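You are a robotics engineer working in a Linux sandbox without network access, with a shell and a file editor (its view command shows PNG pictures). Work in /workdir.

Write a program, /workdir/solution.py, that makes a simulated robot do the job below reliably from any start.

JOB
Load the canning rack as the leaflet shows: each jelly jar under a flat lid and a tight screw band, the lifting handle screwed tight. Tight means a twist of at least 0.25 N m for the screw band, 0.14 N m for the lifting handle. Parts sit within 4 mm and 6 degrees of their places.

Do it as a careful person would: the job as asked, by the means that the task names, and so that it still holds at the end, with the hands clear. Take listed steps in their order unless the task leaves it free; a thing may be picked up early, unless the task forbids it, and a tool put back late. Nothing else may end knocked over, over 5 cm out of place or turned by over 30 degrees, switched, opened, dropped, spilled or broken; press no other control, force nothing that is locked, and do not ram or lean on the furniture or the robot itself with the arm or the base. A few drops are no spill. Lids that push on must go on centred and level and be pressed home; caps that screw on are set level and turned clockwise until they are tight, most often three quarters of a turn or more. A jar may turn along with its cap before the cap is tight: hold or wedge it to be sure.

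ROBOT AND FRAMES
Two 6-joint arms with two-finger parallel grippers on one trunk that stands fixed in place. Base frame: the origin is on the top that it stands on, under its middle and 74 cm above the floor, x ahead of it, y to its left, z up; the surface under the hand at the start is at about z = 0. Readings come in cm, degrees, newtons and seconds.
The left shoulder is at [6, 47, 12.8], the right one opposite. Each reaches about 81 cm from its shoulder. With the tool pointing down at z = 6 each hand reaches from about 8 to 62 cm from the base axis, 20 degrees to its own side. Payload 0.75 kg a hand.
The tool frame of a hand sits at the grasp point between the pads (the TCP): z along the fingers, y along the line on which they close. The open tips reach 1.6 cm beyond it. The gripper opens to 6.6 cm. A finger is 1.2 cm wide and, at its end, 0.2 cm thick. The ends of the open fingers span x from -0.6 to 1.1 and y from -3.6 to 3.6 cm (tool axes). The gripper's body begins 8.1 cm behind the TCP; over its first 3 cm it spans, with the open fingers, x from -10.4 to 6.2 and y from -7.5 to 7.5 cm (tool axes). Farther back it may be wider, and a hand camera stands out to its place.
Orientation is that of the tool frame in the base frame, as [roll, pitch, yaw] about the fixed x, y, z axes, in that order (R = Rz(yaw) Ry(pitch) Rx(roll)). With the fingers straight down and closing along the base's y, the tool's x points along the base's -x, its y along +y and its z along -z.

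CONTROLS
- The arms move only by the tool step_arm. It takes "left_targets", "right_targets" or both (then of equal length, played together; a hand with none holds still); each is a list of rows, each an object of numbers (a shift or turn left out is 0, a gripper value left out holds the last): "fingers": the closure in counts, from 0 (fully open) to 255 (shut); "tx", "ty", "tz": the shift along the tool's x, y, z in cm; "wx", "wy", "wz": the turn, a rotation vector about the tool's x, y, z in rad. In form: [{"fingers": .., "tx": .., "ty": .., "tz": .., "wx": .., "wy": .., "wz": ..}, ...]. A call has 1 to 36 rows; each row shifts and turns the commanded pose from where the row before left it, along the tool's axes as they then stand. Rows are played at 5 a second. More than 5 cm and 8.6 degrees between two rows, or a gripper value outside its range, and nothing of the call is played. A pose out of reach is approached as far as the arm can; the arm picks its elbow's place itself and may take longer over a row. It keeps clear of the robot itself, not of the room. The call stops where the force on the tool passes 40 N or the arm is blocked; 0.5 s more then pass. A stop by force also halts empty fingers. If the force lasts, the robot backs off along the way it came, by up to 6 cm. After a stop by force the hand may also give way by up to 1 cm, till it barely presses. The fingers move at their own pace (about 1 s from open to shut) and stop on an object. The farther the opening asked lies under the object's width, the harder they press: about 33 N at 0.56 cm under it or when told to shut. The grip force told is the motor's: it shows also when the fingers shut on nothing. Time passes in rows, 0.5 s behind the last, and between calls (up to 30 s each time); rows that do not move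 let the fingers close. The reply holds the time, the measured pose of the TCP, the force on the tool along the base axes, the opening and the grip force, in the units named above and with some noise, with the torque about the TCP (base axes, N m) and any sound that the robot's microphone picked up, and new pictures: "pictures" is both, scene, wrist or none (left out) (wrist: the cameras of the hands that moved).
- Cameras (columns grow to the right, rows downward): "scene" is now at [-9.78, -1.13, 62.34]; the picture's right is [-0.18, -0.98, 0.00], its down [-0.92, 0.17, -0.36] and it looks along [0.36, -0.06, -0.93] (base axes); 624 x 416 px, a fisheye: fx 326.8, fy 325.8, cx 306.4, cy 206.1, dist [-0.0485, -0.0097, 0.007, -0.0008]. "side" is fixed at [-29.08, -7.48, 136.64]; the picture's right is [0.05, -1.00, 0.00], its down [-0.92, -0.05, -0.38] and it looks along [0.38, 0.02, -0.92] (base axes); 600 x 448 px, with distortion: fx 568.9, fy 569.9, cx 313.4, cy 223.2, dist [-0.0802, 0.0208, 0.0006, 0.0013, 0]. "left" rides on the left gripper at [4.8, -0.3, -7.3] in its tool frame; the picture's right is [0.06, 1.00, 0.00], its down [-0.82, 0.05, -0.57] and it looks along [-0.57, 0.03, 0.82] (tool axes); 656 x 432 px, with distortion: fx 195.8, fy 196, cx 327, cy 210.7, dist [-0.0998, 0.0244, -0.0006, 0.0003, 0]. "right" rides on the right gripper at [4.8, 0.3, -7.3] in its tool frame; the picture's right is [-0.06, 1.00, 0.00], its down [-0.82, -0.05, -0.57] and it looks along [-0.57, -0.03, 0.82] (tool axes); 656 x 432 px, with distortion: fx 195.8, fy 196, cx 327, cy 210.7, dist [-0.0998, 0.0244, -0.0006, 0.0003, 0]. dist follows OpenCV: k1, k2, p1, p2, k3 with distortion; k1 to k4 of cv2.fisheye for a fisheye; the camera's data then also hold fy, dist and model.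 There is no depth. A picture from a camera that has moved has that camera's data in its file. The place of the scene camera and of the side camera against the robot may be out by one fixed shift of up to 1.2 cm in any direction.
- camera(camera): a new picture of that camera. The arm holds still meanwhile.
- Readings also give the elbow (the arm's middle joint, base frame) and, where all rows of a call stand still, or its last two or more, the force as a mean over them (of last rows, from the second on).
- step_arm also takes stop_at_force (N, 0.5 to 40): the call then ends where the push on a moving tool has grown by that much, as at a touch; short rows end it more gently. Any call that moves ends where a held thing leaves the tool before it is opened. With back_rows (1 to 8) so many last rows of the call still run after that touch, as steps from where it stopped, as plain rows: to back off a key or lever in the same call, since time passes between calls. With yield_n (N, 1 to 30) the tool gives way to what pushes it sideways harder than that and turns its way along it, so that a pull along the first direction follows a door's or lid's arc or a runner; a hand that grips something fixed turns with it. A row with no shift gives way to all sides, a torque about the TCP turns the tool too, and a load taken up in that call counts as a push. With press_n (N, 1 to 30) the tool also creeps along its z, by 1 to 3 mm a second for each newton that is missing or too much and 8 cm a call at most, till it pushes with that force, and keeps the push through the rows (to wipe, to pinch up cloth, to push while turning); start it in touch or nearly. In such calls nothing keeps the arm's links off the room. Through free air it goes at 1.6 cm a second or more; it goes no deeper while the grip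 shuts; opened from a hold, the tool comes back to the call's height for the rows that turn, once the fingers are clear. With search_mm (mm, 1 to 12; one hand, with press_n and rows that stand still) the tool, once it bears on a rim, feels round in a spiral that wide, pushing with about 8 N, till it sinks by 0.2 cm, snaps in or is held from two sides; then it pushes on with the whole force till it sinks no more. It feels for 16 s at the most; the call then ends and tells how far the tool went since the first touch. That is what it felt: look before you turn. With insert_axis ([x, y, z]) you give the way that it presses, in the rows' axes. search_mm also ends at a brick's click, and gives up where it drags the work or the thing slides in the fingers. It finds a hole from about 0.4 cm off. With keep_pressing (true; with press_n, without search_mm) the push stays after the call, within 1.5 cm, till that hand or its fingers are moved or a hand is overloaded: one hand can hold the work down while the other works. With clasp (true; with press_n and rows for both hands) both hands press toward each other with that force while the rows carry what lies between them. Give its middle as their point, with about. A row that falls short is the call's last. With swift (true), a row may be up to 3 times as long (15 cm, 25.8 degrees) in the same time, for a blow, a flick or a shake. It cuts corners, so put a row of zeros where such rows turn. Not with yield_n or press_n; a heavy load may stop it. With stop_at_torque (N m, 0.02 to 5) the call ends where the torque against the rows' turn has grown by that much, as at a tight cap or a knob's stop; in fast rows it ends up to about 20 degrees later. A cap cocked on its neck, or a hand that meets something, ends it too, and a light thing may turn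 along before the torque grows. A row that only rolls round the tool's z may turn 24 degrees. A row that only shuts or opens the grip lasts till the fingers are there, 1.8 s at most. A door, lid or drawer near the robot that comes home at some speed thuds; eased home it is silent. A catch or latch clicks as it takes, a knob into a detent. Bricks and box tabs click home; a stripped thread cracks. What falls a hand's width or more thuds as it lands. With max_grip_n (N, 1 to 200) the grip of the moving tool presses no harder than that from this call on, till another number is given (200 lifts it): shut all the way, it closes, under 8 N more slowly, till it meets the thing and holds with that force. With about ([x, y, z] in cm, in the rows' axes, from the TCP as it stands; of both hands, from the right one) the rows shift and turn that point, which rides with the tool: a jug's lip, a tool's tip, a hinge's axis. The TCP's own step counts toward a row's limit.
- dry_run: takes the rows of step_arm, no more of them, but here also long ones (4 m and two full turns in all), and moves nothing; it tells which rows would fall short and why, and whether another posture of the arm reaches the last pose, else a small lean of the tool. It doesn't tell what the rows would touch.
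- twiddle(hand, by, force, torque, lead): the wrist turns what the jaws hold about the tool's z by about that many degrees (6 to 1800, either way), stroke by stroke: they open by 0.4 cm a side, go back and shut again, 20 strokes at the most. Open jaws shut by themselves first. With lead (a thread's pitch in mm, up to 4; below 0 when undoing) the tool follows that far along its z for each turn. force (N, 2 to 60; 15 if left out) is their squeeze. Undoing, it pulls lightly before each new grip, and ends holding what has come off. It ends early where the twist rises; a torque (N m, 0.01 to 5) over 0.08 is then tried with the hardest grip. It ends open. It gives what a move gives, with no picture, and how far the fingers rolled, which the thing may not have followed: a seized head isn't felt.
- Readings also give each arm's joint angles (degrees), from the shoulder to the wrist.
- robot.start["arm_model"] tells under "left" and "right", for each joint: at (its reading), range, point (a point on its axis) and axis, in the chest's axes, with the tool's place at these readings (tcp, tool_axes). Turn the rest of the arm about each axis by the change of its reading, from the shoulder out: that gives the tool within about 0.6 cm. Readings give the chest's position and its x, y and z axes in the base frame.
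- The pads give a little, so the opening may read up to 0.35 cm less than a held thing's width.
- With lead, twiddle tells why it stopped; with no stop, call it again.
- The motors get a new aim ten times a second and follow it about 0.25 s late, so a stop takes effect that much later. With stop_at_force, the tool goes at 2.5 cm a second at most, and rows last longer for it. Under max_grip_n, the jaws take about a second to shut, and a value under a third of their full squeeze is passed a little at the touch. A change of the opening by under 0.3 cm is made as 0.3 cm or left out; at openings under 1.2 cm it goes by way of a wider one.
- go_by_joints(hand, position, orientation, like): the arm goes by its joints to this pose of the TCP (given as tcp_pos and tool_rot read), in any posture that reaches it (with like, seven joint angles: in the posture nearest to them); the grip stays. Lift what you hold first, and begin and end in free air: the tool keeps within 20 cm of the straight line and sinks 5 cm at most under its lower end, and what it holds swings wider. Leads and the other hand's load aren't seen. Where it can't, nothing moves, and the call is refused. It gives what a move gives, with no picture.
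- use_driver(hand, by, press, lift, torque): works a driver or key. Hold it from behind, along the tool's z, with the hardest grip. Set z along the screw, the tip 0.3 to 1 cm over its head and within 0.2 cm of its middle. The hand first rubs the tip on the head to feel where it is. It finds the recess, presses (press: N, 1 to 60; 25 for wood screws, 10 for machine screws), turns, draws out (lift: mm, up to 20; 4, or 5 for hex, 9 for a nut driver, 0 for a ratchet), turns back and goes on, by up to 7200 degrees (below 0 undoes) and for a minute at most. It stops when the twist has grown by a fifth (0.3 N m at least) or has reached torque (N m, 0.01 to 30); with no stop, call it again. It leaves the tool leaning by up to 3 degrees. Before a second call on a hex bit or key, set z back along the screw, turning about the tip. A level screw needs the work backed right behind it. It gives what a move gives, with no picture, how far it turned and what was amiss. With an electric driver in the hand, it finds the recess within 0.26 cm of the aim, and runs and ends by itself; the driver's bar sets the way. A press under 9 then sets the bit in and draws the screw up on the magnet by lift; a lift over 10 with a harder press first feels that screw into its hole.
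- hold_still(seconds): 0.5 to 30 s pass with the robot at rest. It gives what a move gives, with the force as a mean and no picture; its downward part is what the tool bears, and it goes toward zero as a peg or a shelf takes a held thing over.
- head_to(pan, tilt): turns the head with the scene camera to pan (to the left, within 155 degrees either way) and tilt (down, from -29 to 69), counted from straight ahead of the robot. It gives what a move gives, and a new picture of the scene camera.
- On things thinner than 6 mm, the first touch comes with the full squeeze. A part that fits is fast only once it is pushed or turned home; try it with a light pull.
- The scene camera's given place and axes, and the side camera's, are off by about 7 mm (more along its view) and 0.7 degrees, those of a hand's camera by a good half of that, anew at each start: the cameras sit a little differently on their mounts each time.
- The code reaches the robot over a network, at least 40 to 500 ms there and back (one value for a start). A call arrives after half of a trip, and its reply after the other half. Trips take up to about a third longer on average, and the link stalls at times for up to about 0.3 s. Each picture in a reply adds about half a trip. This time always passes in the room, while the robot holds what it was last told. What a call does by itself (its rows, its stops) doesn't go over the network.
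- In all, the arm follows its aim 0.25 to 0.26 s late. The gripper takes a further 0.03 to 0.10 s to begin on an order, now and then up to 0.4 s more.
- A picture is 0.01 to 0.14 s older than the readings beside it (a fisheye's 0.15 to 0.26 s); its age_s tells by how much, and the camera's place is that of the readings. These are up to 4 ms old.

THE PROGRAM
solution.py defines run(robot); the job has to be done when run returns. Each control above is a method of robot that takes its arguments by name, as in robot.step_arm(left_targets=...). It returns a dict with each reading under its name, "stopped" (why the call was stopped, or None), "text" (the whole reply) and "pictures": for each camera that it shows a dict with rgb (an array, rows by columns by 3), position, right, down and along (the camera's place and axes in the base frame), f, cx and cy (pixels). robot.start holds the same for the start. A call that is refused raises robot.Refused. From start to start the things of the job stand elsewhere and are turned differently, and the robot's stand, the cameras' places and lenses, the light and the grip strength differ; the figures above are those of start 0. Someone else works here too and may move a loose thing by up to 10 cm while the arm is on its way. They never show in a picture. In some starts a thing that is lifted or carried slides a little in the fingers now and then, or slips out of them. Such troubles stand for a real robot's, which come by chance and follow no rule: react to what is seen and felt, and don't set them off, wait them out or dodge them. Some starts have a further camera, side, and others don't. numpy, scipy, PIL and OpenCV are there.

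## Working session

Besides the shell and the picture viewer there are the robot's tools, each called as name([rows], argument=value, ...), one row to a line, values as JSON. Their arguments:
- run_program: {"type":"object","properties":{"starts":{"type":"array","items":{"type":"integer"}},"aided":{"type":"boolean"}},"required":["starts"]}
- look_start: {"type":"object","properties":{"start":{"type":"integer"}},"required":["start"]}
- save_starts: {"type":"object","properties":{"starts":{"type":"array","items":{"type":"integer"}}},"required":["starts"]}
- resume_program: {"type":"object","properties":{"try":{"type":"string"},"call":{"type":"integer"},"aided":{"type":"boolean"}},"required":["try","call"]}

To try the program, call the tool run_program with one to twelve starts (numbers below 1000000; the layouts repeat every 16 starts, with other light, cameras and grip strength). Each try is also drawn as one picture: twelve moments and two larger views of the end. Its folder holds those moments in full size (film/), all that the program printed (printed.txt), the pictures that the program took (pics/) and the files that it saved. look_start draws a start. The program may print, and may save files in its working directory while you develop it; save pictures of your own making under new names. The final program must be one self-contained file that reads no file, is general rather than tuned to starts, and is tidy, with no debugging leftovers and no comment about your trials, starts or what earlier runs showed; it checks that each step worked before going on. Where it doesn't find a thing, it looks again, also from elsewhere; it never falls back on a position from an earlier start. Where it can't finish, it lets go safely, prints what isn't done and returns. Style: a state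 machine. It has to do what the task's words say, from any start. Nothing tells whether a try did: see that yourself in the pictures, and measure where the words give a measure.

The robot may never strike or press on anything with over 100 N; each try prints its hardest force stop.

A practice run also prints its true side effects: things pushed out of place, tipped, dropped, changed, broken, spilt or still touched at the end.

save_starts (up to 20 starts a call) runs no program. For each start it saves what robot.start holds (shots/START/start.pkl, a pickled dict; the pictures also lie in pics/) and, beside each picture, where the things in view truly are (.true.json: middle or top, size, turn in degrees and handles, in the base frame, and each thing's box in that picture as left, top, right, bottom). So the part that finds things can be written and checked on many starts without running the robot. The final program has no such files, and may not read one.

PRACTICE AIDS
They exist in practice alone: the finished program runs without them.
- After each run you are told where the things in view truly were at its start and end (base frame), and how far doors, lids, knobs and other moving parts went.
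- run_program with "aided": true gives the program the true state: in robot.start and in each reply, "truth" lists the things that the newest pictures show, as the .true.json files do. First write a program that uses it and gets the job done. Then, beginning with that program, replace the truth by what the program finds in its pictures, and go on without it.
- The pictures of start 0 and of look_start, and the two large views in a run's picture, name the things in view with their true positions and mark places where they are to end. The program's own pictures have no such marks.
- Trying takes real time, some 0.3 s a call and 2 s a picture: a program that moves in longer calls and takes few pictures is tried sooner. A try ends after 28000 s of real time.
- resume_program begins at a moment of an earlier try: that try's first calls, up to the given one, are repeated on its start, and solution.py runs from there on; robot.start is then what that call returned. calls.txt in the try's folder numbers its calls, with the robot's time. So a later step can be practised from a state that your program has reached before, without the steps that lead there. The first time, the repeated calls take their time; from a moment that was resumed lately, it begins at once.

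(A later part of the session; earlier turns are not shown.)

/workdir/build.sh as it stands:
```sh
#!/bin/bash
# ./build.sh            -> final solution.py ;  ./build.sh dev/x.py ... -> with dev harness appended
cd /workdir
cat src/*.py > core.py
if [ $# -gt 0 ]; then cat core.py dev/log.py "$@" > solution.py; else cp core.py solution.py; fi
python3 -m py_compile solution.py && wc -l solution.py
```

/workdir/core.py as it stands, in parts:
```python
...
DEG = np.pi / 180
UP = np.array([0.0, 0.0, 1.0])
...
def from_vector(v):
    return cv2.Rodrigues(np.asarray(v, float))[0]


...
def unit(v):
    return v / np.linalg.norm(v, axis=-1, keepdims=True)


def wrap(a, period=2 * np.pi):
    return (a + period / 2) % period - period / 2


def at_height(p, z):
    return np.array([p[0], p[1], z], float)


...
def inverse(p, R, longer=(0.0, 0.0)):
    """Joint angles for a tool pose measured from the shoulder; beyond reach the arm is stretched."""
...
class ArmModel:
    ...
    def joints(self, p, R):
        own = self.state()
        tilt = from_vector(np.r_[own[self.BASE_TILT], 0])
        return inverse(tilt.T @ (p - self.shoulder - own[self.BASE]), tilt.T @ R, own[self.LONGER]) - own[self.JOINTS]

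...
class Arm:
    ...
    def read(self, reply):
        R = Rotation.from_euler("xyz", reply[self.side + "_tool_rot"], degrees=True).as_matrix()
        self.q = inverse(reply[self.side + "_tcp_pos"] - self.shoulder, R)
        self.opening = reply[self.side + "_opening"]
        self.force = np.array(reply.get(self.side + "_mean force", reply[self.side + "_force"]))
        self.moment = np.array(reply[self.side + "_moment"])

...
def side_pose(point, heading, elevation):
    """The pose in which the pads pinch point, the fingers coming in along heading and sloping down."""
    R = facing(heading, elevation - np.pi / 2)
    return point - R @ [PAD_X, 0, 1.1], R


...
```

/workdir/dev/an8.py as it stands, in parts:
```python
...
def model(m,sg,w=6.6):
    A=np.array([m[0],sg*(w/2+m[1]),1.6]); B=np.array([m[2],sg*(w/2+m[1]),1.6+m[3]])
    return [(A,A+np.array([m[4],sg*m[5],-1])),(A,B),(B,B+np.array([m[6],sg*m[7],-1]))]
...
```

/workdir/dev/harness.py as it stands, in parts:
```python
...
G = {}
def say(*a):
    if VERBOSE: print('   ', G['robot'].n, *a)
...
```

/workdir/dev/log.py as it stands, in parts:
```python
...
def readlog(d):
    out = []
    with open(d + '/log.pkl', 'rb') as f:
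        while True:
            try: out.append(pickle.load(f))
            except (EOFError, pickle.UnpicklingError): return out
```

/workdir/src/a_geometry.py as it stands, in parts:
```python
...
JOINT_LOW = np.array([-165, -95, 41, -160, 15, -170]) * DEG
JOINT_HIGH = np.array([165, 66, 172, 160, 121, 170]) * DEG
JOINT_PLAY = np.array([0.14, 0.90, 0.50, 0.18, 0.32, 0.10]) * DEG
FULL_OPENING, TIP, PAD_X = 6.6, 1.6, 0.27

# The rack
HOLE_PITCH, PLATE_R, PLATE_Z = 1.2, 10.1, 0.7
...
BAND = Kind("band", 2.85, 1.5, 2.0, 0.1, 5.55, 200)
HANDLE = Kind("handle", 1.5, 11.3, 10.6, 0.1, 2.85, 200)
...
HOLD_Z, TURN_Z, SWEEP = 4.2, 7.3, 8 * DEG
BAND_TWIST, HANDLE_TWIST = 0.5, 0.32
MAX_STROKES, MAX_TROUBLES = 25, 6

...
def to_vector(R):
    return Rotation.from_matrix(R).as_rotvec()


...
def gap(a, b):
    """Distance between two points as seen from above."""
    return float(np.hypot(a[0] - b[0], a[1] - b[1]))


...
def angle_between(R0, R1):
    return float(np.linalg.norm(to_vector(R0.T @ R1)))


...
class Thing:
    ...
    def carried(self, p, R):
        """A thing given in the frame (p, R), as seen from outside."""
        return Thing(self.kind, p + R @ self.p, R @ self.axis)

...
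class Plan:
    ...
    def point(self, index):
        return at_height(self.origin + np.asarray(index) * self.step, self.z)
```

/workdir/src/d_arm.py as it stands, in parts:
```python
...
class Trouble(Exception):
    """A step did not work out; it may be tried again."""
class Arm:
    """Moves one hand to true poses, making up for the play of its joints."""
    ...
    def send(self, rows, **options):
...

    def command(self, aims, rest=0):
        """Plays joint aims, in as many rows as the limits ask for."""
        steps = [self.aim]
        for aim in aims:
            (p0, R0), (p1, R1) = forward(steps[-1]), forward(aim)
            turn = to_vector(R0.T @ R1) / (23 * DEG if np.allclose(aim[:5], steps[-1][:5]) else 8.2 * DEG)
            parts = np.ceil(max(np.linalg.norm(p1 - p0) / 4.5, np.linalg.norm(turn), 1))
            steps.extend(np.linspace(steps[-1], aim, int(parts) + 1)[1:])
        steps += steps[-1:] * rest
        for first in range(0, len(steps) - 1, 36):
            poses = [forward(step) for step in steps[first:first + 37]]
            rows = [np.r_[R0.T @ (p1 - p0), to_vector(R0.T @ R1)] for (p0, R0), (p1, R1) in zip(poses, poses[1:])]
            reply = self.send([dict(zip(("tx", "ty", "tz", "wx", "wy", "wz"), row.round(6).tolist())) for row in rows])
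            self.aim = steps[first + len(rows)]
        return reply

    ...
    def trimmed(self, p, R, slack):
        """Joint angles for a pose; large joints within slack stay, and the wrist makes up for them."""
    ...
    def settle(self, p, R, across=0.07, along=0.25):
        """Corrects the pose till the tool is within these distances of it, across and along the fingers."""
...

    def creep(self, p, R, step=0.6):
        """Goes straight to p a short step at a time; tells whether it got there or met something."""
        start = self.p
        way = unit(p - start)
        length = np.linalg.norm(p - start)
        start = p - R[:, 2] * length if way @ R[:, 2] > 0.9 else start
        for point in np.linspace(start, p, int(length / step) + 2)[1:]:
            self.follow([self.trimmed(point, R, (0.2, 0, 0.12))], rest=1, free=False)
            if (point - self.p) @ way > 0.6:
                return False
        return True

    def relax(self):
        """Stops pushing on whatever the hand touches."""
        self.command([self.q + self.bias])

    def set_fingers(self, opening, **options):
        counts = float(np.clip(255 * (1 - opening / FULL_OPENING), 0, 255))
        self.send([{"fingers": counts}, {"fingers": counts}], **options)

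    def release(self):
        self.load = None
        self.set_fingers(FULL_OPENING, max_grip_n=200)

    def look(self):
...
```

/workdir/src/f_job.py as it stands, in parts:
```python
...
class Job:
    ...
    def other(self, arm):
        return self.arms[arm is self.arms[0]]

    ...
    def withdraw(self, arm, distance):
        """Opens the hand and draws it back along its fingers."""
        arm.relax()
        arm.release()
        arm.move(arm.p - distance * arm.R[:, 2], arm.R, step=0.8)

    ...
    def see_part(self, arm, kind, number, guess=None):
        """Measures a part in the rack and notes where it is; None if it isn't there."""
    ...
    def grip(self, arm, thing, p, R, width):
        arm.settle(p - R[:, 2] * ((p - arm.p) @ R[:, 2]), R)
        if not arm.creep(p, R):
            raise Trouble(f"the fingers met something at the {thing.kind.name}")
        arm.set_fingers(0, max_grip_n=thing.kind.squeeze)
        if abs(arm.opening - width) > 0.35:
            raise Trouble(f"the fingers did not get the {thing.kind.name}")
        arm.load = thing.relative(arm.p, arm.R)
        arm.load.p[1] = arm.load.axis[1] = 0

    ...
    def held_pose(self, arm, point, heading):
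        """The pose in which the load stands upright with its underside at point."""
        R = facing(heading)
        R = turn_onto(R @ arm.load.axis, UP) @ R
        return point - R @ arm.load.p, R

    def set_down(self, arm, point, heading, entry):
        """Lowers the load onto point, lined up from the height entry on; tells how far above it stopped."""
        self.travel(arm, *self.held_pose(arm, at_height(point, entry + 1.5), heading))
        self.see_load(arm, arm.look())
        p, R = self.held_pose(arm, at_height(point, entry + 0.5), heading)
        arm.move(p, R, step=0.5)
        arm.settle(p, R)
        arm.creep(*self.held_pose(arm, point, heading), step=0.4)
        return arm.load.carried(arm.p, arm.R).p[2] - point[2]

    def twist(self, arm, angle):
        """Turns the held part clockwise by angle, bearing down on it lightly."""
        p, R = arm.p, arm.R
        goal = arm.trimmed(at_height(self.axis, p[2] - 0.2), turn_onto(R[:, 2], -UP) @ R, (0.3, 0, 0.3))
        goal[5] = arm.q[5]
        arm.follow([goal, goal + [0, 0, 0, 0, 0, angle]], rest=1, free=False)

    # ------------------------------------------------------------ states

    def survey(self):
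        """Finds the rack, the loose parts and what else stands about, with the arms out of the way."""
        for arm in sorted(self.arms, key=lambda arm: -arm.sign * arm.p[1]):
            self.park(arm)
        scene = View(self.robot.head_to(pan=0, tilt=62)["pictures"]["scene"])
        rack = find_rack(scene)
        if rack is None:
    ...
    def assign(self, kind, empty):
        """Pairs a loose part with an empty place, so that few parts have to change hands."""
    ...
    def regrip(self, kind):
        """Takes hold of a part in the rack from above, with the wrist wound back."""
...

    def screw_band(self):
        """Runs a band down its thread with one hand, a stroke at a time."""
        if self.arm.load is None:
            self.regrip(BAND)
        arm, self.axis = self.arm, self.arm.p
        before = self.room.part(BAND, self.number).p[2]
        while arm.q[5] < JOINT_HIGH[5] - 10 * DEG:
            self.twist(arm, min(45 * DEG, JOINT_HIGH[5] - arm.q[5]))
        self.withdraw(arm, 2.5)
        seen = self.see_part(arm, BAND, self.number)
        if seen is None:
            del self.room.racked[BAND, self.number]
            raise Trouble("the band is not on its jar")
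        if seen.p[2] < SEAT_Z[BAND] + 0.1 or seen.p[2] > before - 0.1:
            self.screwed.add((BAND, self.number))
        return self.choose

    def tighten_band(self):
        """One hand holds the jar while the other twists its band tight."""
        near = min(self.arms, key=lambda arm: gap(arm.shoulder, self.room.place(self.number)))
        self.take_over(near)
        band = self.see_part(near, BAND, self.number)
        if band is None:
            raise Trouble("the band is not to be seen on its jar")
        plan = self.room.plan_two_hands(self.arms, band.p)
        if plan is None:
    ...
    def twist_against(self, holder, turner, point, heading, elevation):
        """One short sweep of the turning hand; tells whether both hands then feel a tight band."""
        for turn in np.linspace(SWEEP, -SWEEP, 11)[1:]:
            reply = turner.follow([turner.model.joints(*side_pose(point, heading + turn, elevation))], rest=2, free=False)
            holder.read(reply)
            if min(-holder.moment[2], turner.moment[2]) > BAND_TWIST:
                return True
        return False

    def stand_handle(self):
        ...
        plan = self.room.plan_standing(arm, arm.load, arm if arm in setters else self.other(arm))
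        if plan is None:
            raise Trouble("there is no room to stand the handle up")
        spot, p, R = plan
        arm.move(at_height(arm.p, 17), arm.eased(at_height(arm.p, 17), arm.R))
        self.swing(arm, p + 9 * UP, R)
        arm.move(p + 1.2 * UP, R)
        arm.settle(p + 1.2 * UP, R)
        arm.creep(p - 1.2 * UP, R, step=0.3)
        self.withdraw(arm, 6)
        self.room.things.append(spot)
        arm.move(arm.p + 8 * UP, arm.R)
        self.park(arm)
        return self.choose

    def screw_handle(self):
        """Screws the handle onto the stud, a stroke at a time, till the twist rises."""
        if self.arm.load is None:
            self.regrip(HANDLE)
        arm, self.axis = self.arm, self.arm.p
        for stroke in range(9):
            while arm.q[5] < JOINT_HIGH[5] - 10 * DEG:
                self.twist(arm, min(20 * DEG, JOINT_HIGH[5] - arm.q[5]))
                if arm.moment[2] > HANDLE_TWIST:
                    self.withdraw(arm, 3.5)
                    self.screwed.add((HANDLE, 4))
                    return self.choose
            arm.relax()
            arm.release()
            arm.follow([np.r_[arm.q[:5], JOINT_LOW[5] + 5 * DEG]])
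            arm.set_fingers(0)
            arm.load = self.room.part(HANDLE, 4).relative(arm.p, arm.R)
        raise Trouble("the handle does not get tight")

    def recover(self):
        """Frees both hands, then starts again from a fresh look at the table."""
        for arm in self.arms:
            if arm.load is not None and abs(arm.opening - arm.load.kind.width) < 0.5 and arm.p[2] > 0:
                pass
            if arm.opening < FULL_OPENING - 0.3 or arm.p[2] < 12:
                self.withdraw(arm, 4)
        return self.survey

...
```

```bash
cd /workdir; cat > dev/stiff.py <<'E'
import sys; sys.path.insert(0,'/workdir')
exec(open('/workdir/core.py').read()); exec(open('/workdir/dev/log.py').read())
L = readlog(sys.argv[1]); st = L[0][2]
for side in ('left','right'):
    sh = np.array(st['chest position'])+st['arm_model'][side]['point'][1]
    def pose(o): return np.array(o[side+'_tcp_pos'])-sh, Rotation.from_euler('xyz',o[side+'_tool_rot'],degrees=True).as_matrix()
    p,R = pose(st)
    for name,k,o,n in L[1:]:
        if name!='step_arm' or side+'_targets' not in k: continue
        for r in k[side+'_targets']:
            p = p+R@[r.get(a,0) for a in ('tx','ty','tz')]; R = R@from_vector([r.get(a,0) for a in ('wx','wy','wz')])
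        pm,Rm=pose(o); q = inverse(pm,Rm); a = inverse(p,R)
        F=np.array(o[side+'_force']); u=unit(at_height(pm,0))
        if any(lo<=n<=hi for lo,hi in ((338,368),(420,432),(538,548),(2109,2119))): print(side,n,'r %.0f'%np.hypot(*pm[:2]),wrap(a-q)/DEG,'dp',p-pm,'Fr %.1f Ft %.1f Fz %.1f'%(F@u,F@np.cross(UP,u),F[2]),o[side+'_moment'])
E
python3 dev/stiff.py runs/016_start0
```

```text
left 538 r 51 [-0.17  0.7  -0.33  0.41  0.32 -0.31] dp [-0.01 -0.01 -0.45] Fr 0.4 Ft -0.0 Fz 2.9 [0.26, 0.22, -0.01]
left 539 r 51 [-0.18  0.93 -0.42  0.45  0.75 -0.43] dp [-0.07  0.1  -0.61] Fr 5.5 Ft 0.2 Fz 5.5 [0.22, 0.28, 0.02]
left 540 r 51 [-0.18  0.83 -0.35  0.48  0.49 -0.42] dp [-0.02  0.05 -0.55] Fr -6.0 Ft -0.3 Fz 1.0 [-0.29, -0.16, -0.02]
left 541 r 51 [-0.15  0.83 -0.19  0.41  0.4  -0.47] dp [-0.05  0.09 -0.64] Fr 6.8 Ft 0.5 Fz 6.9 [0.37, 0.26, -0.02]
left 542 r 51 [-0.03  0.99 -0.35  0.3   0.54  0.28] dp [ 0.02  0.12 -0.69] Fr -1.5 Ft 0.0 Fz 6.0 [0.09, -0.13, 0.02]
left 543 r 51 [-0.01  0.99 -0.33  0.48  0.48  0.11] dp [ 0.09  0.15 -0.7 ] Fr -7.1 Ft -0.8 Fz 2.9 [-0.16, 0.05, 0.07]
left 544 r 51 [ 0.12  0.99 -0.35  0.61  0.76  0.32] dp [ 0.18  0.31 -0.69] Fr -3.5 Ft -1.2 Fz 2.7 [-0.17, -0.06, 0.06]
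left 545 r 51 [ 0.16  0.99 -0.35  0.32  0.66  0.26] dp [ 0.14  0.25 -0.7 ] Fr -8.6 Ft -1.4 Fz 0.5 [-0.38, -0.4, 0.0]
left 546 r 51 [ 0.21  0.9  -0.19  0.73  0.42  0.42] dp [ 0.31  0.33 -0.69] Fr -8.4 Ft -1.6 Fz 1.9 [-0.25, 0.0, 0.08]
left 547 r 51 [ 0.27  0.87 -0.16  0.65  0.35  0.36] dp [ 0.34  0.33 -0.68] Fr -7.4 Ft -1.8 Fz 2.7 [-0.32, 0.03, 0.07]
left 548 r 51 [-0.11 -0.23 -0.58  0.26  0.48 -0.18] dp [ 0.05 -0.1   0.51] Fr 0.7 Ft 0.7 Fz -0.9 [0.06, 0.08, -0.01]
left 2109 r 25 [-0.08 -3.68  0.07  1.59 -0.47 -3.18] dp [-0.22  0.1   0.68] Fr 7.3 Ft 5.4 Fz -6.3 [-0.29, 0.01, -0.04]
left 2110 r 25 [-0.06 -2.59 -0.68  1.39 -0.51 -2.84] dp [0.22 0.22 0.57] Fr -6.1 Ft -7.1 Fz 3.7 [-0.07, 0.04, 0.04]
left 2111 r 25 [-0.03 -3.97  0.52  0.72 -0.63 -2.44] dp [-0.14  0.08  0.76] Fr 4.9 Ft 8.0 Fz -9.2 [-0.16, 0.03, -0.16]
left 2112 r 25 [-0.04 -2.54  0.27  1.19 -0.58 -2.81] dp [-0.25  0.07  0.37] Fr -2.0 Ft 0.7 Fz 4.6 [-0.23, -0.05, -0.1]
left 2113 r 25 [ 0.02 -3.9   0.28  1.17 -0.57 -2.61] dp [-0.12  0.13  0.76] Fr 5.4 Ft 7.3 Fz -9.6 [-0.28, 0.03, -0.18]
left 2114 r 25 [ 0.03 -1.95  0.27  1.39 -0.76 -2.61] dp [-0.32  0.1   0.13] Fr 0.5 Ft 2.1 Fz 11.3 [0.38, 0.06, 0.02]
left 2115 r 25 [ 0.04 -1.67  0.27  1.48 -1.39 -2.82] dp [-0.31  0.19 -0.15] Fr -2.6 Ft 0.2 Fz 17.5 [0.03, -0.1, -0.05]
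left 2116 r 25 [ 0.05 -1.06  0.27  1.64 -1.56 -2.34] dp [-0.41  0.19 -0.39] Fr -2.5 Ft 1.6 Fz 25.0 [0.21, 0.03, -0.01]
left 2117 r 25 [ 0.23 -1.37  0.3   1.53 -1.78 -2.44] dp [-0.31  0.28 -0.35] Fr -3.6 Ft -0.5 Fz 25.7 [0.05, 0.11, -0.03]
left 2118 r 25 [ 0.2  -1.31  0.33  1.78 -1.94 -2.62] dp [-0.41  0.28 -0.44] Fr -2.4 Ft 0.1 Fz 25.1 [-0.23, -0.02, 0.13]
left 2119 r 25 [ 0.24 -2.57 -0.54  1.08 -0.23 -2.19] dp [0.31 0.26 0.64] Fr -3.1 Ft -4.5 Fz -1.7 [0.11, -0.01, 0.06]
right 338 r 44 [ 0.05  0.85 -0.65  0.41 -0.32 -0.35] dp [ 0.21  0.39 -0.33] Fr -13.0 Ft -0.3 Fz -2.3 [-0.24, 0.24, 0.01]
right 339 r 44 [-0.01  0.78 -0.58  0.44 -0.22 -0.32] dp [ 0.18  0.32 -0.31] Fr -11.2 Ft 0.5 Fz -0.2 [-0.2, 0.29, 0.03]
right 340 r 44 [-0.05  0.73  0.2   0.63 -0.53 -0.36] dp [-0.14  0.09 -0.65] Fr 3.2 Ft -0.3 Fz 5.2 [-0.24, 0.28, -0.01]
right 341 r 44 [-0.05  0.71  0.13  0.63 -0.43 -0.36] dp [-0.13  0.1  -0.6 ] Fr 3.2 Ft 0.3 Fz 5.0 [-0.28, 0.31, -0.03]
right 342 r 44 [-0.04  0.6   0.06  0.72 -0.56 -0.36] dp [-0.07  0.19 -0.49] Fr -2.3 Ft -0.5 Fz 3.8 [-0.19, 0.19, 0.05]
right 343 r 44 [-0.05  0.59 -0.01  0.48 -0.33 -0.31] dp [-0.05  0.1  -0.45] Fr -1.4 Ft -0.7 Fz 3.2 [-0.2, 0.15, 0.05]
right 344 r 44 [-0.08  0.57  0.02  0.38  0.17 -0.33] dp [-0.16 -0.06 -0.44] Fr 1.3 Ft -0.3 Fz 2.3 [0.06, 0.0, -0.02]
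right 345 r 44 [-0.12  0.65  0.3   0.39 -0.31 -0.28] dp [-0.16 -0.09 -0.64] Fr 2.5 Ft -0.2 Fz 4.5 [-0.17, 0.33, -0.04]
right 346 r 44 [-0.12  0.73  0.27  0.28 -0.36 -0.2 ] dp [-0.12 -0.11 -0.68] Fr 2.7 Ft 0.0 Fz 4.9 [-0.2, 0.32, -0.02]
right 347 r 44 [-0.08  0.75  0.26  0.27 -0.36 -0.15] dp [-0.15 -0.09 -0.69] Fr 2.5 Ft 0.4 Fz 5.7 [-0.16, 0.34, -0.04]
right 348 r 44 [-0.09  0.77  0.24  0.28 -0.36 -0.17] dp [-0.14 -0.09 -0.69] Fr 2.8 Ft 0.2 Fz 5.4 [-0.2, 0.33, -0.05]
right 349 r 44 [-0.08  0.77  0.06  0.53 -0.13 -0.3 ] dp [-0.17 -0.01 -0.61] Fr 2.0 Ft 1.1 Fz 7.3 [0.11, 0.31, -0.04]
right 350 r 44 [-0.04 -1.64 -0.12  0.33 -0.25 -0.11] dp [0.26 0.31 1.31] Fr -1.0 Ft 0.5 Fz -7.8 [0.2, -0.35, -0.01]
right 351 r 44 [-0.03 -1.5  -0.43  0.27  0.13 -0.13] dp [0.11 0.17 1.36] Fr -0.0 Ft -0.2 Fz -6.4 [0.17, -0.29, -0.02]
right 352 r 46 [-0.19  0.48 -0.62  0.91 -0.06 -0.89] dp [ 0.01  0.34 -0.07] Fr -12.7 Ft -0.1 Fz -3.0 [0.16, -0.19, -0.04]
right 353 r 46 [-0.2   0.46 -0.6   0.92 -0.06 -0.7 ] dp [ 0.01  0.33 -0.07] Fr -7.8 Ft -0.3 Fz 0.9 [-0.26, 0.15, -0.05]
right 354 r 50 [-0.32  0.63 -0.88  0.8   0.21 -0.56] dp [ 0.15  0.23 -0.1 ] Fr -16.7 Ft 0.5 Fz -3.1 [0.23, -0.28, -0.03]
right 355 r 50 [-0.31  0.62 -0.85  0.8   0.18 -0.55] dp [ 0.14  0.23 -0.11] Fr -14.7 Ft 0.2 Fz -2.7 [0.2, -0.21, -0.02]
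right 356 r 50 [-0.28  0.36 -0.2   0.78 -0.59 -0.33] dp [ 0.13  0.24 -0.22] Fr -8.1 Ft 0.3 Fz 0.5 [-0.33, 0.13, 0.02]
right 357 r 51 [-0.28  0.1   0.23  0.8  -0.8  -0.34] dp [ 0.07  0.16 -0.21] Fr -7.0 Ft 0.5 Fz 1.4 [-0.34, 0.16, 0.01]
right 358 r 51 [-0.31 -1.71  0.65  0.81 -0.81 -0.38] dp [0.04 0.07 1.18] Fr 17.4 Ft 0.3 Fz 1.2 [-0.27, 0.14, -0.01]
right 359 r 51 [-0.31 -1.5   0.4   0.47 -0.5  -0.42] dp [ 0.14 -0.    1.12] Fr 16.5 Ft 0.6 Fz 2.3 [-0.28, 0.27, -0.05]
right 360 r 51 [-0.26  0.31  0.41  0.79 -0.5  -0.36] dp [-0.05 -0.01 -0.48] Fr 1.6 Ft 1.0 Fz 7.7 [-0.23, 0.03, -0.02]
right 361 r 51 [-0.23  0.59  0.25  0.72 -0.33  0.21] dp [-0.06 -0.01 -0.64] Fr 1.8 Ft 0.9 Fz 9.1 [-0.28, -0.07, 0.09]
right 362 r 51 [-0.23  0.6   0.15  0.69 -0.63 -0.23] dp [ 0.03  0.11 -0.61] Fr -10.1 Ft 0.3 Fz 5.0 [-0.14, 0.13, 0.04]
right 363 r 51 [-0.25  0.58  0.1   0.67 -0.59  0.15] dp [ 0.06  0.1  -0.56] Fr 3.9 Ft -0.5 Fz 12.0 [-0.35, 0.23, 0.09]
right 364 r 51 [-0.33  0.58  0.04  0.64 -0.53  0.22] dp [ 0.12  0.06 -0.54] Fr 2.1 Ft -0.1 Fz 9.0 [-0.26, 0.19, 0.07]
right 365 r 51 [-0.3   0.58 -0.02  0.97 -0.5   0.06] dp [ 0.02  0.15 -0.51] Fr 3.0 Ft 0.0 Fz 9.2 [-0.57, 0.28, 0.04]
right 366 r 51 [-0.28  0.5   0.04  0.91 -0.58 -0.09] dp [ 0.02  0.16 -0.46] Fr -5.1 Ft -0.9 Fz 6.0 [-0.5, 0.25, 0.03]
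right 367 r 51 [-0.28  0.45  0.1   0.85 -0.75 -0.11] dp [ 0.06  0.17 -0.45] Fr -10.6 Ft -0.8 Fz 3.6 [-0.07, 0.15, 0.08]
right 368 r 51 [-0.23  0.53  0.26  0.8  -0.75  0.17] dp [-0.01  0.12 -0.61] Fr 8.2 Ft -0.1 Fz 13.8 [-0.45, 0.38, 0.07]
right 420 r 46 [-0.5  -1.62 -1.05  0.82  0.65 -0.62] dp [0.25 0.25 1.84] Fr -2.9 Ft -0.2 Fz -6.8 [0.37, -0.14, -0.04]
right 421 r 46 [-0.21 -1.52 -0.26  0.66  0.26 -0.29] dp [-0.01  0.11  1.36] Fr 15.0 Ft -0.3 Fz 0.7 [-0.32, 0.22, -0.03]
right 422 r 46 [-0.23  0.56 -0.41  0.83  0.56 -0.36] dp [-0.09  0.01 -0.25] Fr 1.1 Ft -0.7 Fz 7.5 [0.17, 0.13, 0.06]
right 423 r 46 [-0.3   0.56 -0.42  0.92  0.69 -0.96] dp [-0.09 -0.04 -0.24] Fr 5.3 Ft 1.0 Fz 10.5 [0.61, 1.46, 0.07]
right 424 r 46 [-0.42  0.38 -0.43  1.07  0.53 -0.63] dp [-0.01  0.01 -0.09] Fr -11.2 Ft 0.9 Fz 0.8 [0.39, -0.24, 0.12]
right 425 r 46 [-0.49  0.4  -0.43  0.89  0.22 -0.4 ] dp [ 0.14  0.06 -0.11] Fr -7.1 Ft 0.2 Fz 5.4 [-0.16, 0.1, 0.05]
right 426 r 46 [-0.51  0.31 -0.36  0.75  0.54 -0.48] dp [ 0.14 -0.1  -0.08] Fr -5.9 Ft 0.7 Fz 3.2 [0.2, 0.09, 0.04]
right 427 r 46 [-0.49  0.31 -0.09  0.67 -0.05 -0.45] dp [ 0.17 -0.03 -0.21] Fr 1.4 Ft 0.8 Fz 8.4 [-0.19, 0.4, 0.05]
right 428 r 46 [-0.49  0.34 -0.05  0.82  0.18 -0.2 ] dp [ 0.09 -0.11 -0.25] Fr 1.5 Ft 0.4 Fz 9.2 [-0.33, 0.27, 0.07]
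right 429 r 46 [-0.5   0.37 -0.05  0.99  0.26 -0.52] dp [ 0.03 -0.11 -0.27] Fr -8.6 Ft 0.1 Fz 3.0 [0.42, -0.07, 0.02]
right 430 r 46 [-0.38  0.3   0.03  0.99  0.19 -0.12] dp [-0.07 -0.09 -0.26] Fr 2.4 Ft 0.6 Fz 8.6 [-0.32, 0.03, 0.06]
right 431 r 46 [-0.37  0.31  0.04  0.96 -0.24 -0.1 ] dp [-0.    0.04 -0.27] Fr 0.9 Ft -0.3 Fz 9.4 [-0.42, 0.02, 0.11]
right 432 r 46 [-0.56 -0.68 -0.7   1.02  0.33 -0.84] dp [0.21 0.2  0.9 ] Fr -6.3 Ft 2.1 Fz -1.8 [0.14, -0.24, -0.03]
```

```bash
cd /workdir; sed -i 's/((338,368),(420,432),(538,548),(2109,2119))/eval(sys.argv[2])/; s/wrap(a-q)\/DEG,/"q",q\/DEG,"lag",wrap(a-q)\/DEG,/; s/,o\[side+._moment.\])$/)/' dev/stiff.py; python3 dev/stiff.py runs/016_start0 "((514,529),(496,509),(454,465))"
```

```text
left 514 r 57 q [-84.69  44.43  42.02   3.04  87.87  25.58] lag [-0.1   0.28 -0.   -0.29  0.04  0.13] dp [-0.2  -0.   -0.29] Fr -27.4 Ft 0.2 Fz -6.7
left 515 r 57 q [-84.75  44.63  41.67   3.04  88.03  25.62] lag [-0.04  0.09  0.35 -0.29 -0.12  0.08] dp [-0.14  0.06 -0.29] Fr -26.6 Ft 0.8 Fz -6.7
left 516 r 57 q [-84.48  49.4   46.39   1.72  82.02  26.18] lag [ 0.23  0.58  0.61 -0.26 -0.04  0.04] dp [ 0.11  0.34 -0.9 ] Fr 5.5 Ft -0.5 Fz 4.1
left 517 r 57 q [-84.5   49.5   46.35   1.77  82.06  26.17] lag [ 0.25  0.48  0.65 -0.31 -0.08  0.05] dp [ 0.11  0.33 -0.83] Fr 4.9 Ft -0.3 Fz 5.7
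left 518 r 57 q [-84.35  49.53  46.65   1.72  82.75  26.24] lag [ 0.36  0.45  0.35 -0.42  0.22  0.08] dp [ 0.18  0.31 -0.63] Fr -8.9 Ft -1.0 Fz 0.0
left 519 r 57 q [-84.27  49.54  46.66   2.54  82.58  25.73] lag [ 0.27  0.44  0.35 -0.21 -0.43 -0.06] dp [ 0.19  0.08 -0.62] Fr -9.9 Ft -0.9 Fz 0.8
left 520 r 57 q [-84.26  49.51  47.05   2.    81.81  25.77] lag [ 0.26  0.47 -0.04 -0.46  0.14  0.4 ] dp [ 0.09  0.11 -0.45] Fr 0.8 Ft 0.1 Fz 2.8
left 521 r 57 q [-84.27  49.53  47.02   2.08  82.2   26.16] lag [ 0.27  0.45 -0.99 -0.63  0.75  0.29] dp [ 0.06 -0.06  0.06] Fr -14.1 Ft 0.4 Fz -2.3
left 522 r 57 q [-84.25  49.58  46.53   2.03  82.78  26.21] lag [ 0.26  0.4  -1.   -0.7   0.43  0.25] dp [ 0.03 -0.19  0.12] Fr -22.1 Ft -0.0 Fz -3.2
left 523 r 57 q [-84.24  49.61  46.21   1.91  82.14  25.91] lag [ 0.24  0.37 -0.67 -0.71  0.27  0.15] dp [ 0.01 -0.12 -0.02] Fr -2.9 Ft 0.8 Fz 1.4
left 524 r 57 q [-84.22  49.56  46.05   1.39  83.14  26.52] lag [ 0.22  0.42 -0.52 -0.26  0.21 -0.05] dp [ 0.14 -0.06 -0.15] Fr -24.1 Ft -1.1 Fz -2.8
left 525 r 57 q [-84.21  49.57  47.65   1.76  81.8   26.25] lag [ 0.21  0.41 -0.74 -0.08  0.69 -0.13] dp [ 0.18  0.02 -0.02] Fr 13.8 Ft -0.8 Fz 3.9
left 526 r 57 q [-84.2   49.69  47.69   1.77  80.98  26.14] lag [ 0.2   0.81 -0.14 -0.09  0.07 -0.05] dp [ 0.16  0.11 -0.73] Fr -0.1 Ft -0.3 Fz 4.2
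left 527 r 57 q [-84.17  49.89  48.13   1.68  80.15  26.15] lag [ 0.17  0.87 -0.01 -0.38  0.06  0.13] dp [ 0.02  0.17 -0.86] Fr 6.6 Ft -0.7 Fz 5.9
left 528 r 57 q [-84.17  50.43  48.22   1.69  79.52  26.13] lag [ 0.17  0.6   0.45 -0.45 -0.14  0.18] dp [-0.01  0.26 -0.84] Fr 6.6 Ft 0.7 Fz 5.7
left 529 r 57 q [-84.16  50.45  48.24   1.69  79.48  26.14] lag [ 0.16  0.59  0.42 -0.45 -0.09  0.17] dp [-0.02  0.26 -0.81] Fr 7.8 Ft -0.1 Fz 10.7
right 454 r 54 q [  70.46   41.39   47.45   -0.69   90.8  -167.95] lag [-0.43 -0.26 -1.21  1.02  0.73 -0.7 ] dp [0.1  0.12 0.88] Fr 9.8 Ft 0.5 Fz 5.0
right 455 r 55 q [  70.4    43.12   48.11   -0.64   89.12 -167.99] lag [-0.14  0.3  -0.75  0.97  0.64 -0.29] dp [-0.18  0.1   0.1 ] Fr 4.1 Ft -0.2 Fz 5.2
right 456 r 55 q [  70.44   43.23   48.41    0.29   89.22 -167.97] lag [-0.18  0.18 -1.05  1.12  1.05 -0.22] dp [-0.21  0.08  0.38] Fr 5.6 Ft -0.3 Fz 3.8
right 457 r 55 q [  70.42   43.18   48.66   -0.21   88.61 -167.98] lag [-0.16  0.24 -1.31  0.88  0.91 -0.03] dp [-0.1   0.18  0.46] Fr 6.9 Ft 0.2 Fz 5.4
right 458 r 55 q [  70.43   43.24   48.44   -0.41   89.23 -167.46] lag [-0.17  0.18 -1.73  1.08  1.11 -0.39] dp [-0.13  0.28  0.73] Fr -21.7 Ft -1.9 Fz -5.0
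right 459 r 55 q [  70.51   43.32   48.3     0.06   88.67 -167.79] lag [-0.25  0.1  -1.59  0.93  0.95 -0.45] dp [0.   0.25 0.75] Fr -3.9 Ft 0.1 Fz 1.3
right 460 r 55 q [  70.47   43.3    48.34   -0.62   88.8  -167.82] lag [-0.2   0.12 -1.63  0.93  1.47 -0.14] dp [-0.1   0.1   0.74] Fr -7.0 Ft -0.4 Fz -0.8
right 461 r 55 q [  70.51   43.41   47.88   -0.51   89.64 -167.39] lag [-0.25  0.01 -1.17  1.26  0.72 -0.5 ] dp [-0.14  0.22  0.6 ] Fr -23.9 Ft 0.7 Fz -4.2
right 462 r 55 q [  70.52   43.46   47.8    -0.46   89.45 -167.67] lag [-0.26 -1.14 -0.38  1.21  0.23 -0.52] dp [-0.13  0.15  1.29] Fr 12.6 Ft -0.5 Fz 3.3
right 463 r 55 q [  70.52   43.32   49.61   -0.63   87.92 -167.66] lag [-0.26 -1.35 -1.06  1.    0.72 -0.54] dp [-0.03  0.23  1.85] Fr 20.8 Ft 0.6 Fz 3.6
right 464 r 55 q [  70.51   43.31   49.6    -0.54   87.41 -167.67] lag [-0.25 -1.31 -1.78  1.24  0.69 -0.53] dp [-0.03  0.5   2.19] Fr -1.5 Ft 0.1 Fz -2.6
right 465 r 55 q [  70.49   42.86   50.66   -0.41   86.47 -167.68] lag [-0.23 -0.81 -1.12  1.14  1.09 -0.51] dp [-0.14  0.14  1.36] Fr 11.7 Ft -0.1 Fz 2.1
right 496 r 39 q [ 80.57  16.59 106.5   -2.54  58.65  14.1 ] lag [-0.5   0.05 -0.23  1.43  0.31 -1.4 ] dp [-0.08  0.03  0.06] Fr 3.1 Ft 1.2 Fz 4.8
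right 497 r 39 q [ 80.52  16.62 106.64  -2.52  58.58  14.04] lag [-0.44  0.02 -0.36  1.41  0.38 -1.33] dp [-0.1   0.1   0.14] Fr 0.5 Ft -0.2 Fz 4.7
right 498 r 39 q [ 80.01  16.72 108.18  -1.47  56.09  12.94] lag [-0.7  -1.4  -0.1   1.85  0.49 -1.57] dp [-0.04  0.13  0.99] Fr 9.5 Ft 1.6 Fz -0.2
right 499 r 39 q [ 79.37  16.63 108.45  -0.35  56.    11.77] lag [-0.31 -1.95 -0.16  1.26  0.58 -0.82] dp [-0.11  0.25  1.39] Fr 13.6 Ft 1.2 Fz -3.5
right 500 r 38 q [ 79.76  15.89 108.65  -1.18  56.6   12.61] lag [-0.28 -1.79 -0.36  1.38  0.94 -1.15] dp [-0.18  0.22  1.35] Fr 11.7 Ft -1.0 Fz -4.8
right 501 r 39 q [ 79.73  15.88 108.64  -1.11  55.99  12.55] lag [-0.25 -1.78 -0.35  1.62  0.33 -1.19] dp [-0.22  0.43  1.35] Fr 10.8 Ft -0.5 Fz -3.0
right 502 r 39 q [ 79.84  15.82 108.72  -0.78  55.81  12.58] lag [-0.36 -1.72 -0.43  1.46  0.44 -1.27] dp [-0.11  0.42  1.35] Fr 8.7 Ft 0.6 Fz -2.2
right 503 r 39 q [ 79.86  15.82 108.68  -0.89  55.87  12.66] lag [-0.38 -1.72 -0.39  1.    0.29 -0.99] dp [0.05 0.41 1.33] Fr 3.5 Ft 1.2 Fz -5.6
right 504 r 39 q [ 79.9   15.77 108.73  -1.54  55.78  13.06] lag [-0.42 -1.67 -0.44  1.42  0.32 -1.28] dp [-0.05  0.45  1.32] Fr 2.0 Ft 0.9 Fz -3.9
right 505 r 39 q [ 79.87  15.73 107.61  -1.1   56.65  12.68] lag [-0.39 -1.63 -0.85  1.38  0.63 -1.13] dp [-0.03  0.57  1.49] Fr -3.8 Ft 0.0 Fz -6.8
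right 506 r 39 q [ 79.82  16.44 108.56  -1.15  55.82  12.66] lag [-0.34 -0.05 -0.25  1.15  0.59 -0.91] dp [-0.11 -0.02  0.14] Fr 3.3 Ft 0.9 Fz 4.2
right 507 r 39 q [ 79.82  16.7  108.81  -1.18  55.22  13.  ] lag [-0.34  0.   -0.21  1.52  0.42 -1.25] dp [-0.2   0.02  0.09] Fr 2.6 Ft 0.1 Fz 5.4
right 508 r 39 q [ 79.81  17.01 109.02  -1.09  54.58  12.94] lag [-0.33 -0.05 -0.28  1.42  0.66 -1.42] dp [-0.19 -0.01  0.15] Fr 3.7 Ft -0.4 Fz 8.5
right 509 r 39 q [ 79.86  17.01 109.    -1.21  54.62  13.06] lag [-0.38 -0.87 -0.64  1.41  0.65 -1.19] dp [-0.08  0.36  0.86] Fr -3.7 Ft -1.0 Fz -2.3
```

```bash
cd /workdir; python3 - <<'E'
import re
def sub(path, old, new):
    s = open(path).read(); assert s.count(old) == 1, (path, old, s.count(old)); open(path, 'w').write(s.replace(old, new))
A='src/d_arm.py'
sub(A, '''            turn = to_vector(R0.T @ R1) / (23 * DEG if np.allclose(aim[:5], steps[-1][:5]) else 8.2 * DEG)
            parts = np.ceil(max(np.linalg.norm(p1 - p0) / 4.5, np.linalg.norm(turn), 1))
''', '''            turn = max(angle_between(R0, R1), abs(aim[5] - steps[-1][5]))
            most = 23 * DEG if np.array_equal(aim[:5], steps[-1][:5]) else 8.2 * DEG
            parts = np.ceil(max(np.linalg.norm(p1 - p0) / 4.5, turn / most, 1))
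''')
sub(A, "def command(self, aims, rest=0):", "def command(self, aims, rest=0, **options):")
sub(A, '''            reply = self.send([dict(zip(("tx", "ty", "tz", "wx", "wy", "wz"), row.round(6).tolist())) for row in rows])
''', '''            rows = [dict(zip(("tx", "ty", "tz", "wx", "wy", "wz"), row.round(6).tolist())) for row in rows]
            reply = self.send(rows, **options)
''')
s = open(A).read(); i = s.index("    def creep("); j = s.index("    def relax(")
s = s[:i] + '''    def creep(self, p, R, step=0.6):
        """Goes straight to p a short step at a time, till it meets something; tells how much of the way is left."""
        way = unit(p - self.p)
        way = R[:, 2] if way @ R[:, 2] > 0.9 else way
        learnt, stalls, left = (self.bias, self.play), 0, (p - self.p) @ way
        while left > 0.12 and stalls < 3:
            asked = left / np.ceil(left / step)
            self.follow([self.trimmed(p - (left - asked) * way, R, (0.2, 0, 0.12))], rest=1)
            left, gain = (p - self.p) @ way, left - (p - self.p) @ way
            learnt, stalls = ((self.bias, self.play), 0) if gain > 0.4 * asked else (learnt, stalls + 1)
        self.bias, self.play = learnt
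        return left

    def bear_down(self, force):
        """Presses down with about this force, by the spring of the shoulder."""
        aim = self.aim.copy()
        aim[1] = self.q[1] + self.bias[1] + self.play[1] + force * gap(self.p, self.shoulder) / SHOULDER_SPRING
        self.command([aim])

    def roll_to(self, angle):
        self.command([np.r_[self.aim[:5], angle]], rest=1)

''' + s[j:]
open(A,'w').write(s)
sub('src/a_geometry.py', "FULL_OPENING, TIP, PAD_X = 6.6, 1.6, 0.27\n", "FULL_OPENING, TIP, PAD_X = 6.6, 1.6, 0.27\nSHOULDER_SPRING = 260 / DEG  # N cm for each radian\n")
sub('src/a_geometry.py', "BAND_TWIST, HANDLE_TWIST = 0.5, 0.32", "HOLDER_TWIST, TURNER_TWIST, HANDLE_TWIST = 0.33, 0.5, 0.3")
J='src/f_job.py'
sub(J, '''        arm.settle(p - R[:, 2] * ((p - arm.p) @ R[:, 2]), R)
        if not arm.creep(p, R):
''', '''        arm.settle(p - R[:, 2] * ((p - arm.p) @ R[:, 2]), R, across=0.12, along=0.5)
        if arm.creep(p, R) > 0.35:
''')
sub(J, '''        arm.creep(*self.held_pose(arm, point, heading), step=0.4)
        return arm.load.carried(arm.p, arm.R).p[2] - point[2]
''', '''        return arm.creep(*self.held_pose(arm, point - 0.1 * UP, heading), step=0.45) - 0.1
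''')
s = open(J).read(); i = s.index("    def twist(self"); j = s.index("    # ------------------------------------------------------------ states")
s = s[:i] + '''    def wind_back(self, arm):
        """Lets go of a part that is being screwed on, turns the wrist back and grips it again."""
        load = arm.load
        arm.relax()
        arm.release(min(load.kind.width + 1.5, FULL_OPENING))
        arm.roll_to(JOINT_LOW[5])
        arm.set_fingers(0, max_grip_n=load.kind.squeeze)
        if abs(arm.opening - load.kind.width) > 0.35:
            raise Trouble(f"the fingers did not get the {load.kind.name}")
        arm.load = load

''' + s[j:]
i = s.index("    def screw_band(self"); j = s.index("    def tighten_band(")
s = s[:i] + '''    def screw_band(self):
        """Runs a band down its thread with one hand, pressing so that the jar does not turn along."""
        if self.arm.load is None:
            self.regrip(BAND)
        arm = self.arm
        for stroke in range(4):
            if stroke:
                self.wind_back(arm)
            arm.bear_down(BAND_PRESS)
            height = arm.p[2]
            arm.roll_to(JOINT_HIGH[5])
            if stroke and height - arm.p[2] < 0.35:
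                break
        self.withdraw(arm, 2.5)
        seen = self.see_part(arm, BAND, self.number)
        if seen is None:
            del self.room.racked[BAND, self.number]
            raise Trouble("the band is not on its jar")
        self.screwed.add((BAND, self.number))
        return self.choose

''' + s[j:]
i = s.index("    def screw_handle(self"); j = s.index("    def recover(")
s = s[:i] + '''    def screw_handle(self):
        """Screws the handle onto the stud, a stroke at a time, till the twist rises."""
        if self.arm.load is None:
            self.regrip(HANDLE)
        arm = self.arm
        for stroke in range(10):
            if stroke:
                self.wind_back(arm)
            arm.bear_down(HANDLE_PRESS)
            for angle in np.linspace(arm.q[5], JOINT_HIGH[5], 6)[1:]:
                arm.roll_to(angle)
                if arm.moment[2] > HANDLE_TWIST:
                    self.withdraw(arm, 3.5)
                    self.screwed.add((HANDLE, 4))
                    return self.choose
        raise Trouble("the handle does not get tight")

''' + s[j:]
open(J,'w').write(s)
sub(J, '''        for turn in np.linspace(SWEEP, -SWEEP, 11)[1:]:
            reply = turner.follow([turner.model.joints(*side_pose(point, heading + turn, elevation))], rest=2, free=False)
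            holder.read(reply)
            if min(-holder.moment[2], turner.moment[2]) > BAND_TWIST:
''', '''        for turn in np.linspace(SWEEP, -SWEEP, 5)[1:]:
            reply = turner.follow([turner.model.joints(*side_pose(point, heading + turn, elevation))], rest=2, free=False)
            holder.read(reply)
            if -holder.moment[2] > HOLDER_TWIST and turner.moment[2] > TURNER_TWIST:
''')
sub(A, '''    def release(self):
        self.load = None
        self.set_fingers(FULL_OPENING, max_grip_n=200)
''', '''    def release(self, opening=FULL_OPENING):
        self.load = None
        self.set_fingers(opening, max_grip_n=200)
''')
sub(J, "        arm.creep(p - 1.2 * UP, R, step=0.3)\n", "        arm.creep(p - 0.5 * UP, R, step=0.3)\n")
sub('src/a_geometry.py', "MAX_STROKES, MAX_TROUBLES", "BAND_PRESS, HANDLE_PRESS = 11.0, 3.0\nMAX_STROKES, MAX_TROUBLES")
E
cat > dev/cfg.py <<'E'
_roll = Arm.roll_to
def roll_to(arm, angle):
    _roll(arm, angle); say('roll q6 %.0f' % (arm.q[5] / DEG), arm.p, 'F', arm.force, 'M', arm.moment, 'open', arm.opening)
Arm.roll_to = roll_to
_bear = Arm.bear_down
def bear_down(arm, f):
    p = arm.p; _bear(arm, f); say('bear', p, '->', arm.p, 'F', arm.force)
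Arm.bear_down = bear_down
_follow = Arm.follow
def follow(arm, path, rest=0, free=True):
    r = _follow(arm, path, rest, free)
    if rest == 2: say('two hands', arm.moment, r[G['job'].other(arm).side + '_moment'], 'F', arm.force)
    return r
Arm.follow = follow
MAX_TROUBLES = 3
MAX_STROKES = 6
E
cat > dev/t.py <<'E'
RESUME = '/workdir/runs/016_start0/state_167.pkl'
def prepare(job):
    job.state = job.stand_handle
    def choose():
        if (HANDLE, 4) in job.screwed: return extra
        if (HANDLE, 4) in job.room.racked: return job.screw_handle
        return job.assign(HANDLE, [4])
    job.choose = choose
    def extra():
        job.see_part(job.arm, HANDLE, 4)
        return None
    global freeze
    fz = freeze
    freeze = lambda v, j: None if callable(v) and not hasattr(v, '__self__') else fz(v, j)
E
grep -n "t=" runs/016_start0/printed.txt | sed -n 8,18p; sed -n 160,172p runs/016_start0/calls.txt; ./build.sh dev/harness.py dev/cheat.py dev/cfg.py dev/t.py
```

```text
45:112 t=161 put_in_rack left jar 0
53:131 t=189 fetch left jar 3
59:145 t=207 relay left jar 3
63:165 t=238 fetch right jar 3
64:167 t=242 fetch right jar 3
70:180 t=257 put_in_rack right jar 3
78:201 t=284 fetch right lid 1
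84:213 t=303 put_in_rack right lid 1
93:233 t=329 fetch right lid 3
99:245 t=350 put_in_rack right lid 3
108:260 t=370 fetch right lid 2
160 228.0 s step_arm
161 228.8 s step_arm
162 230.1 s step_arm
163 231.8 s step_arm
164 232.7 s step_arm
165 237.8 s step_arm
166 241.7 s step_arm
167 242.5 s step_arm
168 243.7 s step_arm
169 244.6 s step_arm
170 245.7 s step_arm
171 246.6 s step_arm
172 247.8 s step_arm
1553 solution.py
```

```bash
cd /workdir; sed -i 's/state_167/state_201/' dev/t.py; ./build.sh dev/harness.py dev/cheat.py dev/cfg.py dev/t.py
```

```text
1553 solution.py
```

resume_program(try="016_start0", call=201, aided=true)

```text
start 0: the program ran to its end; ended at 562 s after 161 calls; force stops 0; side effects: none; picture: runs/017_start0/film.png
truly, at the start (base frame, cm): canning rack middle [28.8, 0.0, 1.7], turned -90.0 degrees; homemade jelly jar middle [23.5, 41.8, 3.3], turned 177.0 degrees; flat lid middle [31.1, -15.4, 1.7], turned -91.0 degrees; homemade jelly jar middle [18.1, 31.9, 3.3], turned 58.0 degrees; flat lid middle [30.9, -23.4, 1.7], turned -91.0 degrees; homemade jelly jar middle [23.1, 17.6, 3.3], turned -145.0 degrees; flat lid middle [30.7, -31.4, 1.7], turned -91.0 degrees; homemade jelly jar middle [35.4, 18.2, 3.3], turned 0.0 degrees; flat lid middle [30.5, -39.4, 1.7], turned -91.0 degrees; screw band middle [40.0, -19.7, 0.7], turned 70.0 degrees; screw band middle [0.4, -23.9, 0.7], turned -41.0 degrees; screw band middle [16.0, -16.5, 0.7], turned -64.0 degrees; screw band middle [20.3, -47.8, 0.7], turned 54.0 degrees; lifting handle middle [12.0, 5.2, 1.5], turned -96.0 degrees; lid board middle [30.8, -27.4, 0.7], turned -91.0 degrees; leaflet middle [59.4, 3.3, 13.3], turned -84.0 degrees
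truly, at the end (base frame, cm): canning rack middle [30.9, -3.1, 1.7], turned -151.0 degrees; homemade jelly jar middle [29.2, -9.5, 4.0], turned 174.0 degrees; flat lid middle [31.0, -16.1, 1.7], turned -91.0 degrees; homemade jelly jar middle [37.1, -4.8, 4.0], turned 96.0 degrees; flat lid middle [30.9, -24.1, 1.7], turned -91.0 degrees; homemade jelly jar middle [32.5, 3.2, 4.0], turned -47.0 degrees; flat lid middle [30.7, -32.1, 1.7], turned -91.0 degrees; homemade jelly jar middle [24.6, -1.5, 4.0], turned 78.0 degrees; flat lid middle [30.6, -40.1, 1.7], turned -91.0 degrees; screw band middle [40.0, -19.7, 0.7], turned 70.0 degrees; screw band middle [0.4, -23.9, 0.7], turned -41.0 degrees; screw band middle [16.0, -16.5, 0.7], turned -64.0 degrees; screw band middle [20.3, -47.8, 0.7], turned 54.0 degrees; lifting handle middle [30.9, -3.1, 7.7], turned -163.0 degrees; lid board middle [30.8, -28.2, 0.7], turned -91.0 degrees; leaflet middle [59.4, 3.3, 13.3], turned -84.0 degrees
1]
    302 roll q6 -102 [29.04 -0.65 13.03] F [-6.   9.4  7.2] M [-0.14  0.02  0.08] open 2.89
    303 roll q6 -34 [29.14 -0.52 12.99] F [-7.3 15.9  5. ] M [-0.34  0.07  0.04] open 2.89
    304 roll q6 34 [29.4  -0.5  12.98] F [-1.9  4.7  9.6] M [0.36 0.39 0.07] open 2.89
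    305 roll q6 102 [29.56 -0.65 12.98] F [-1.1  5.6  5.2] M [-0.01  0.06  0.08] open 2.89
    306 roll q6 170 [29.44 -0.83 12.93] F [-5.3 13.4  0.9] M [-0.41  0.06  0.03] open 2.89
    309 roll q6 -170 [29.53 -0.95 13.07] F [ 3.  -6.4  1.1] M [-0.1   0.02 -0.03] open 4.4
    310 grip left 2.89 33.2 moved [-0.12 -0.02 -0.03] M [-0.09 -0.12  0.02]
    311 bear [29.41 -0.97 13.04] -> [29.4  -0.97 13.03] F [-8.7 17.5  3.8]
    312 roll q6 -103 [29.11 -0.9  13.01] F [-13.4  25.    3.4] M [-0.3   0.    0.18] open 2.89
    313 roll q6 -35 [29.44 -0.85 12.92] F [-6.2 13.3  7.5] M [ 0.   -0.2   0.26] open 2.44
      ! 314 stopped in row 3 (left hand): the held thing left the tool; the commanded pose is now the measured one {'stopped in row 3 (left hand)': 'the held thing left the tool; the commanded pose is now the measured one'}
screw_handle: the left hand was stopped: stopped in row 3 (left hand): the held thing left the tool; the commanded pose is now the measured one
314 t=463 recover left handle 4
317 t=467 survey left handle 4
319 t=472 calibrate left handle 4
    321 rack True [30.72 -2.87] -7.8
    323 rack True [30.73 -2.87] -7.9
    326 rack True [30.73 -2.88] -7.9
    329 rack True [30.73 -2.88] -7.9
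    333 rack True [30.72 -2.89] -7.9
    335 rack True [30.74 -2.89] -7.9
    338 rack True [30.73 -2.89] -7.9
    341 rack False [30.73 -2.89] -7.9
    344 rack True [30.73 -2.89] -7.9
344 t=528 screw_handle left handle 4
    347 rack True [30.72 -2.84] -7.9
    347 truth lifting handle [30.7, -2.9, 7.7] yaw -110.0 tilt 0 expected [30.72 -2.84  8.1 ]
    349 settle right [30.63 -2.97 15.6 ] from [-0.03  0.15  0.  ] to [ 0.03  0.08 -0.38] tilt 0.4 calls 1
    354 creep -0.23379044994476494 [30.63 -2.97 12.62] miss [ 0.02 -0.14 -0.23] F [ 7.7 14.6  1.6]
    355 grip right 2.89 33.1 moved [-0.05  0.07  0.04] M [-0.42  0.32  0.  ]
    356 bear [30.6  -3.04 12.43] -> [30.6  -3.03 12.43] F [ 5.4 10.1 15.3]
    357 roll q6 -102 [30.63 -3.03 12.39] F [ -6.9 -11.2   0.9] M [ 0.32 -0.22  0.51] open 2.89
360 t=558 extra right handle 4
    362 rack True [30.86 -3.07] 29.5
    362 truth lifting handle [30.9, -3.1, 7.7] yaw -163.0 tilt 0 expected [30.88 -3.13  7.67]
END calls 362 time 561.9 troubles 1
```

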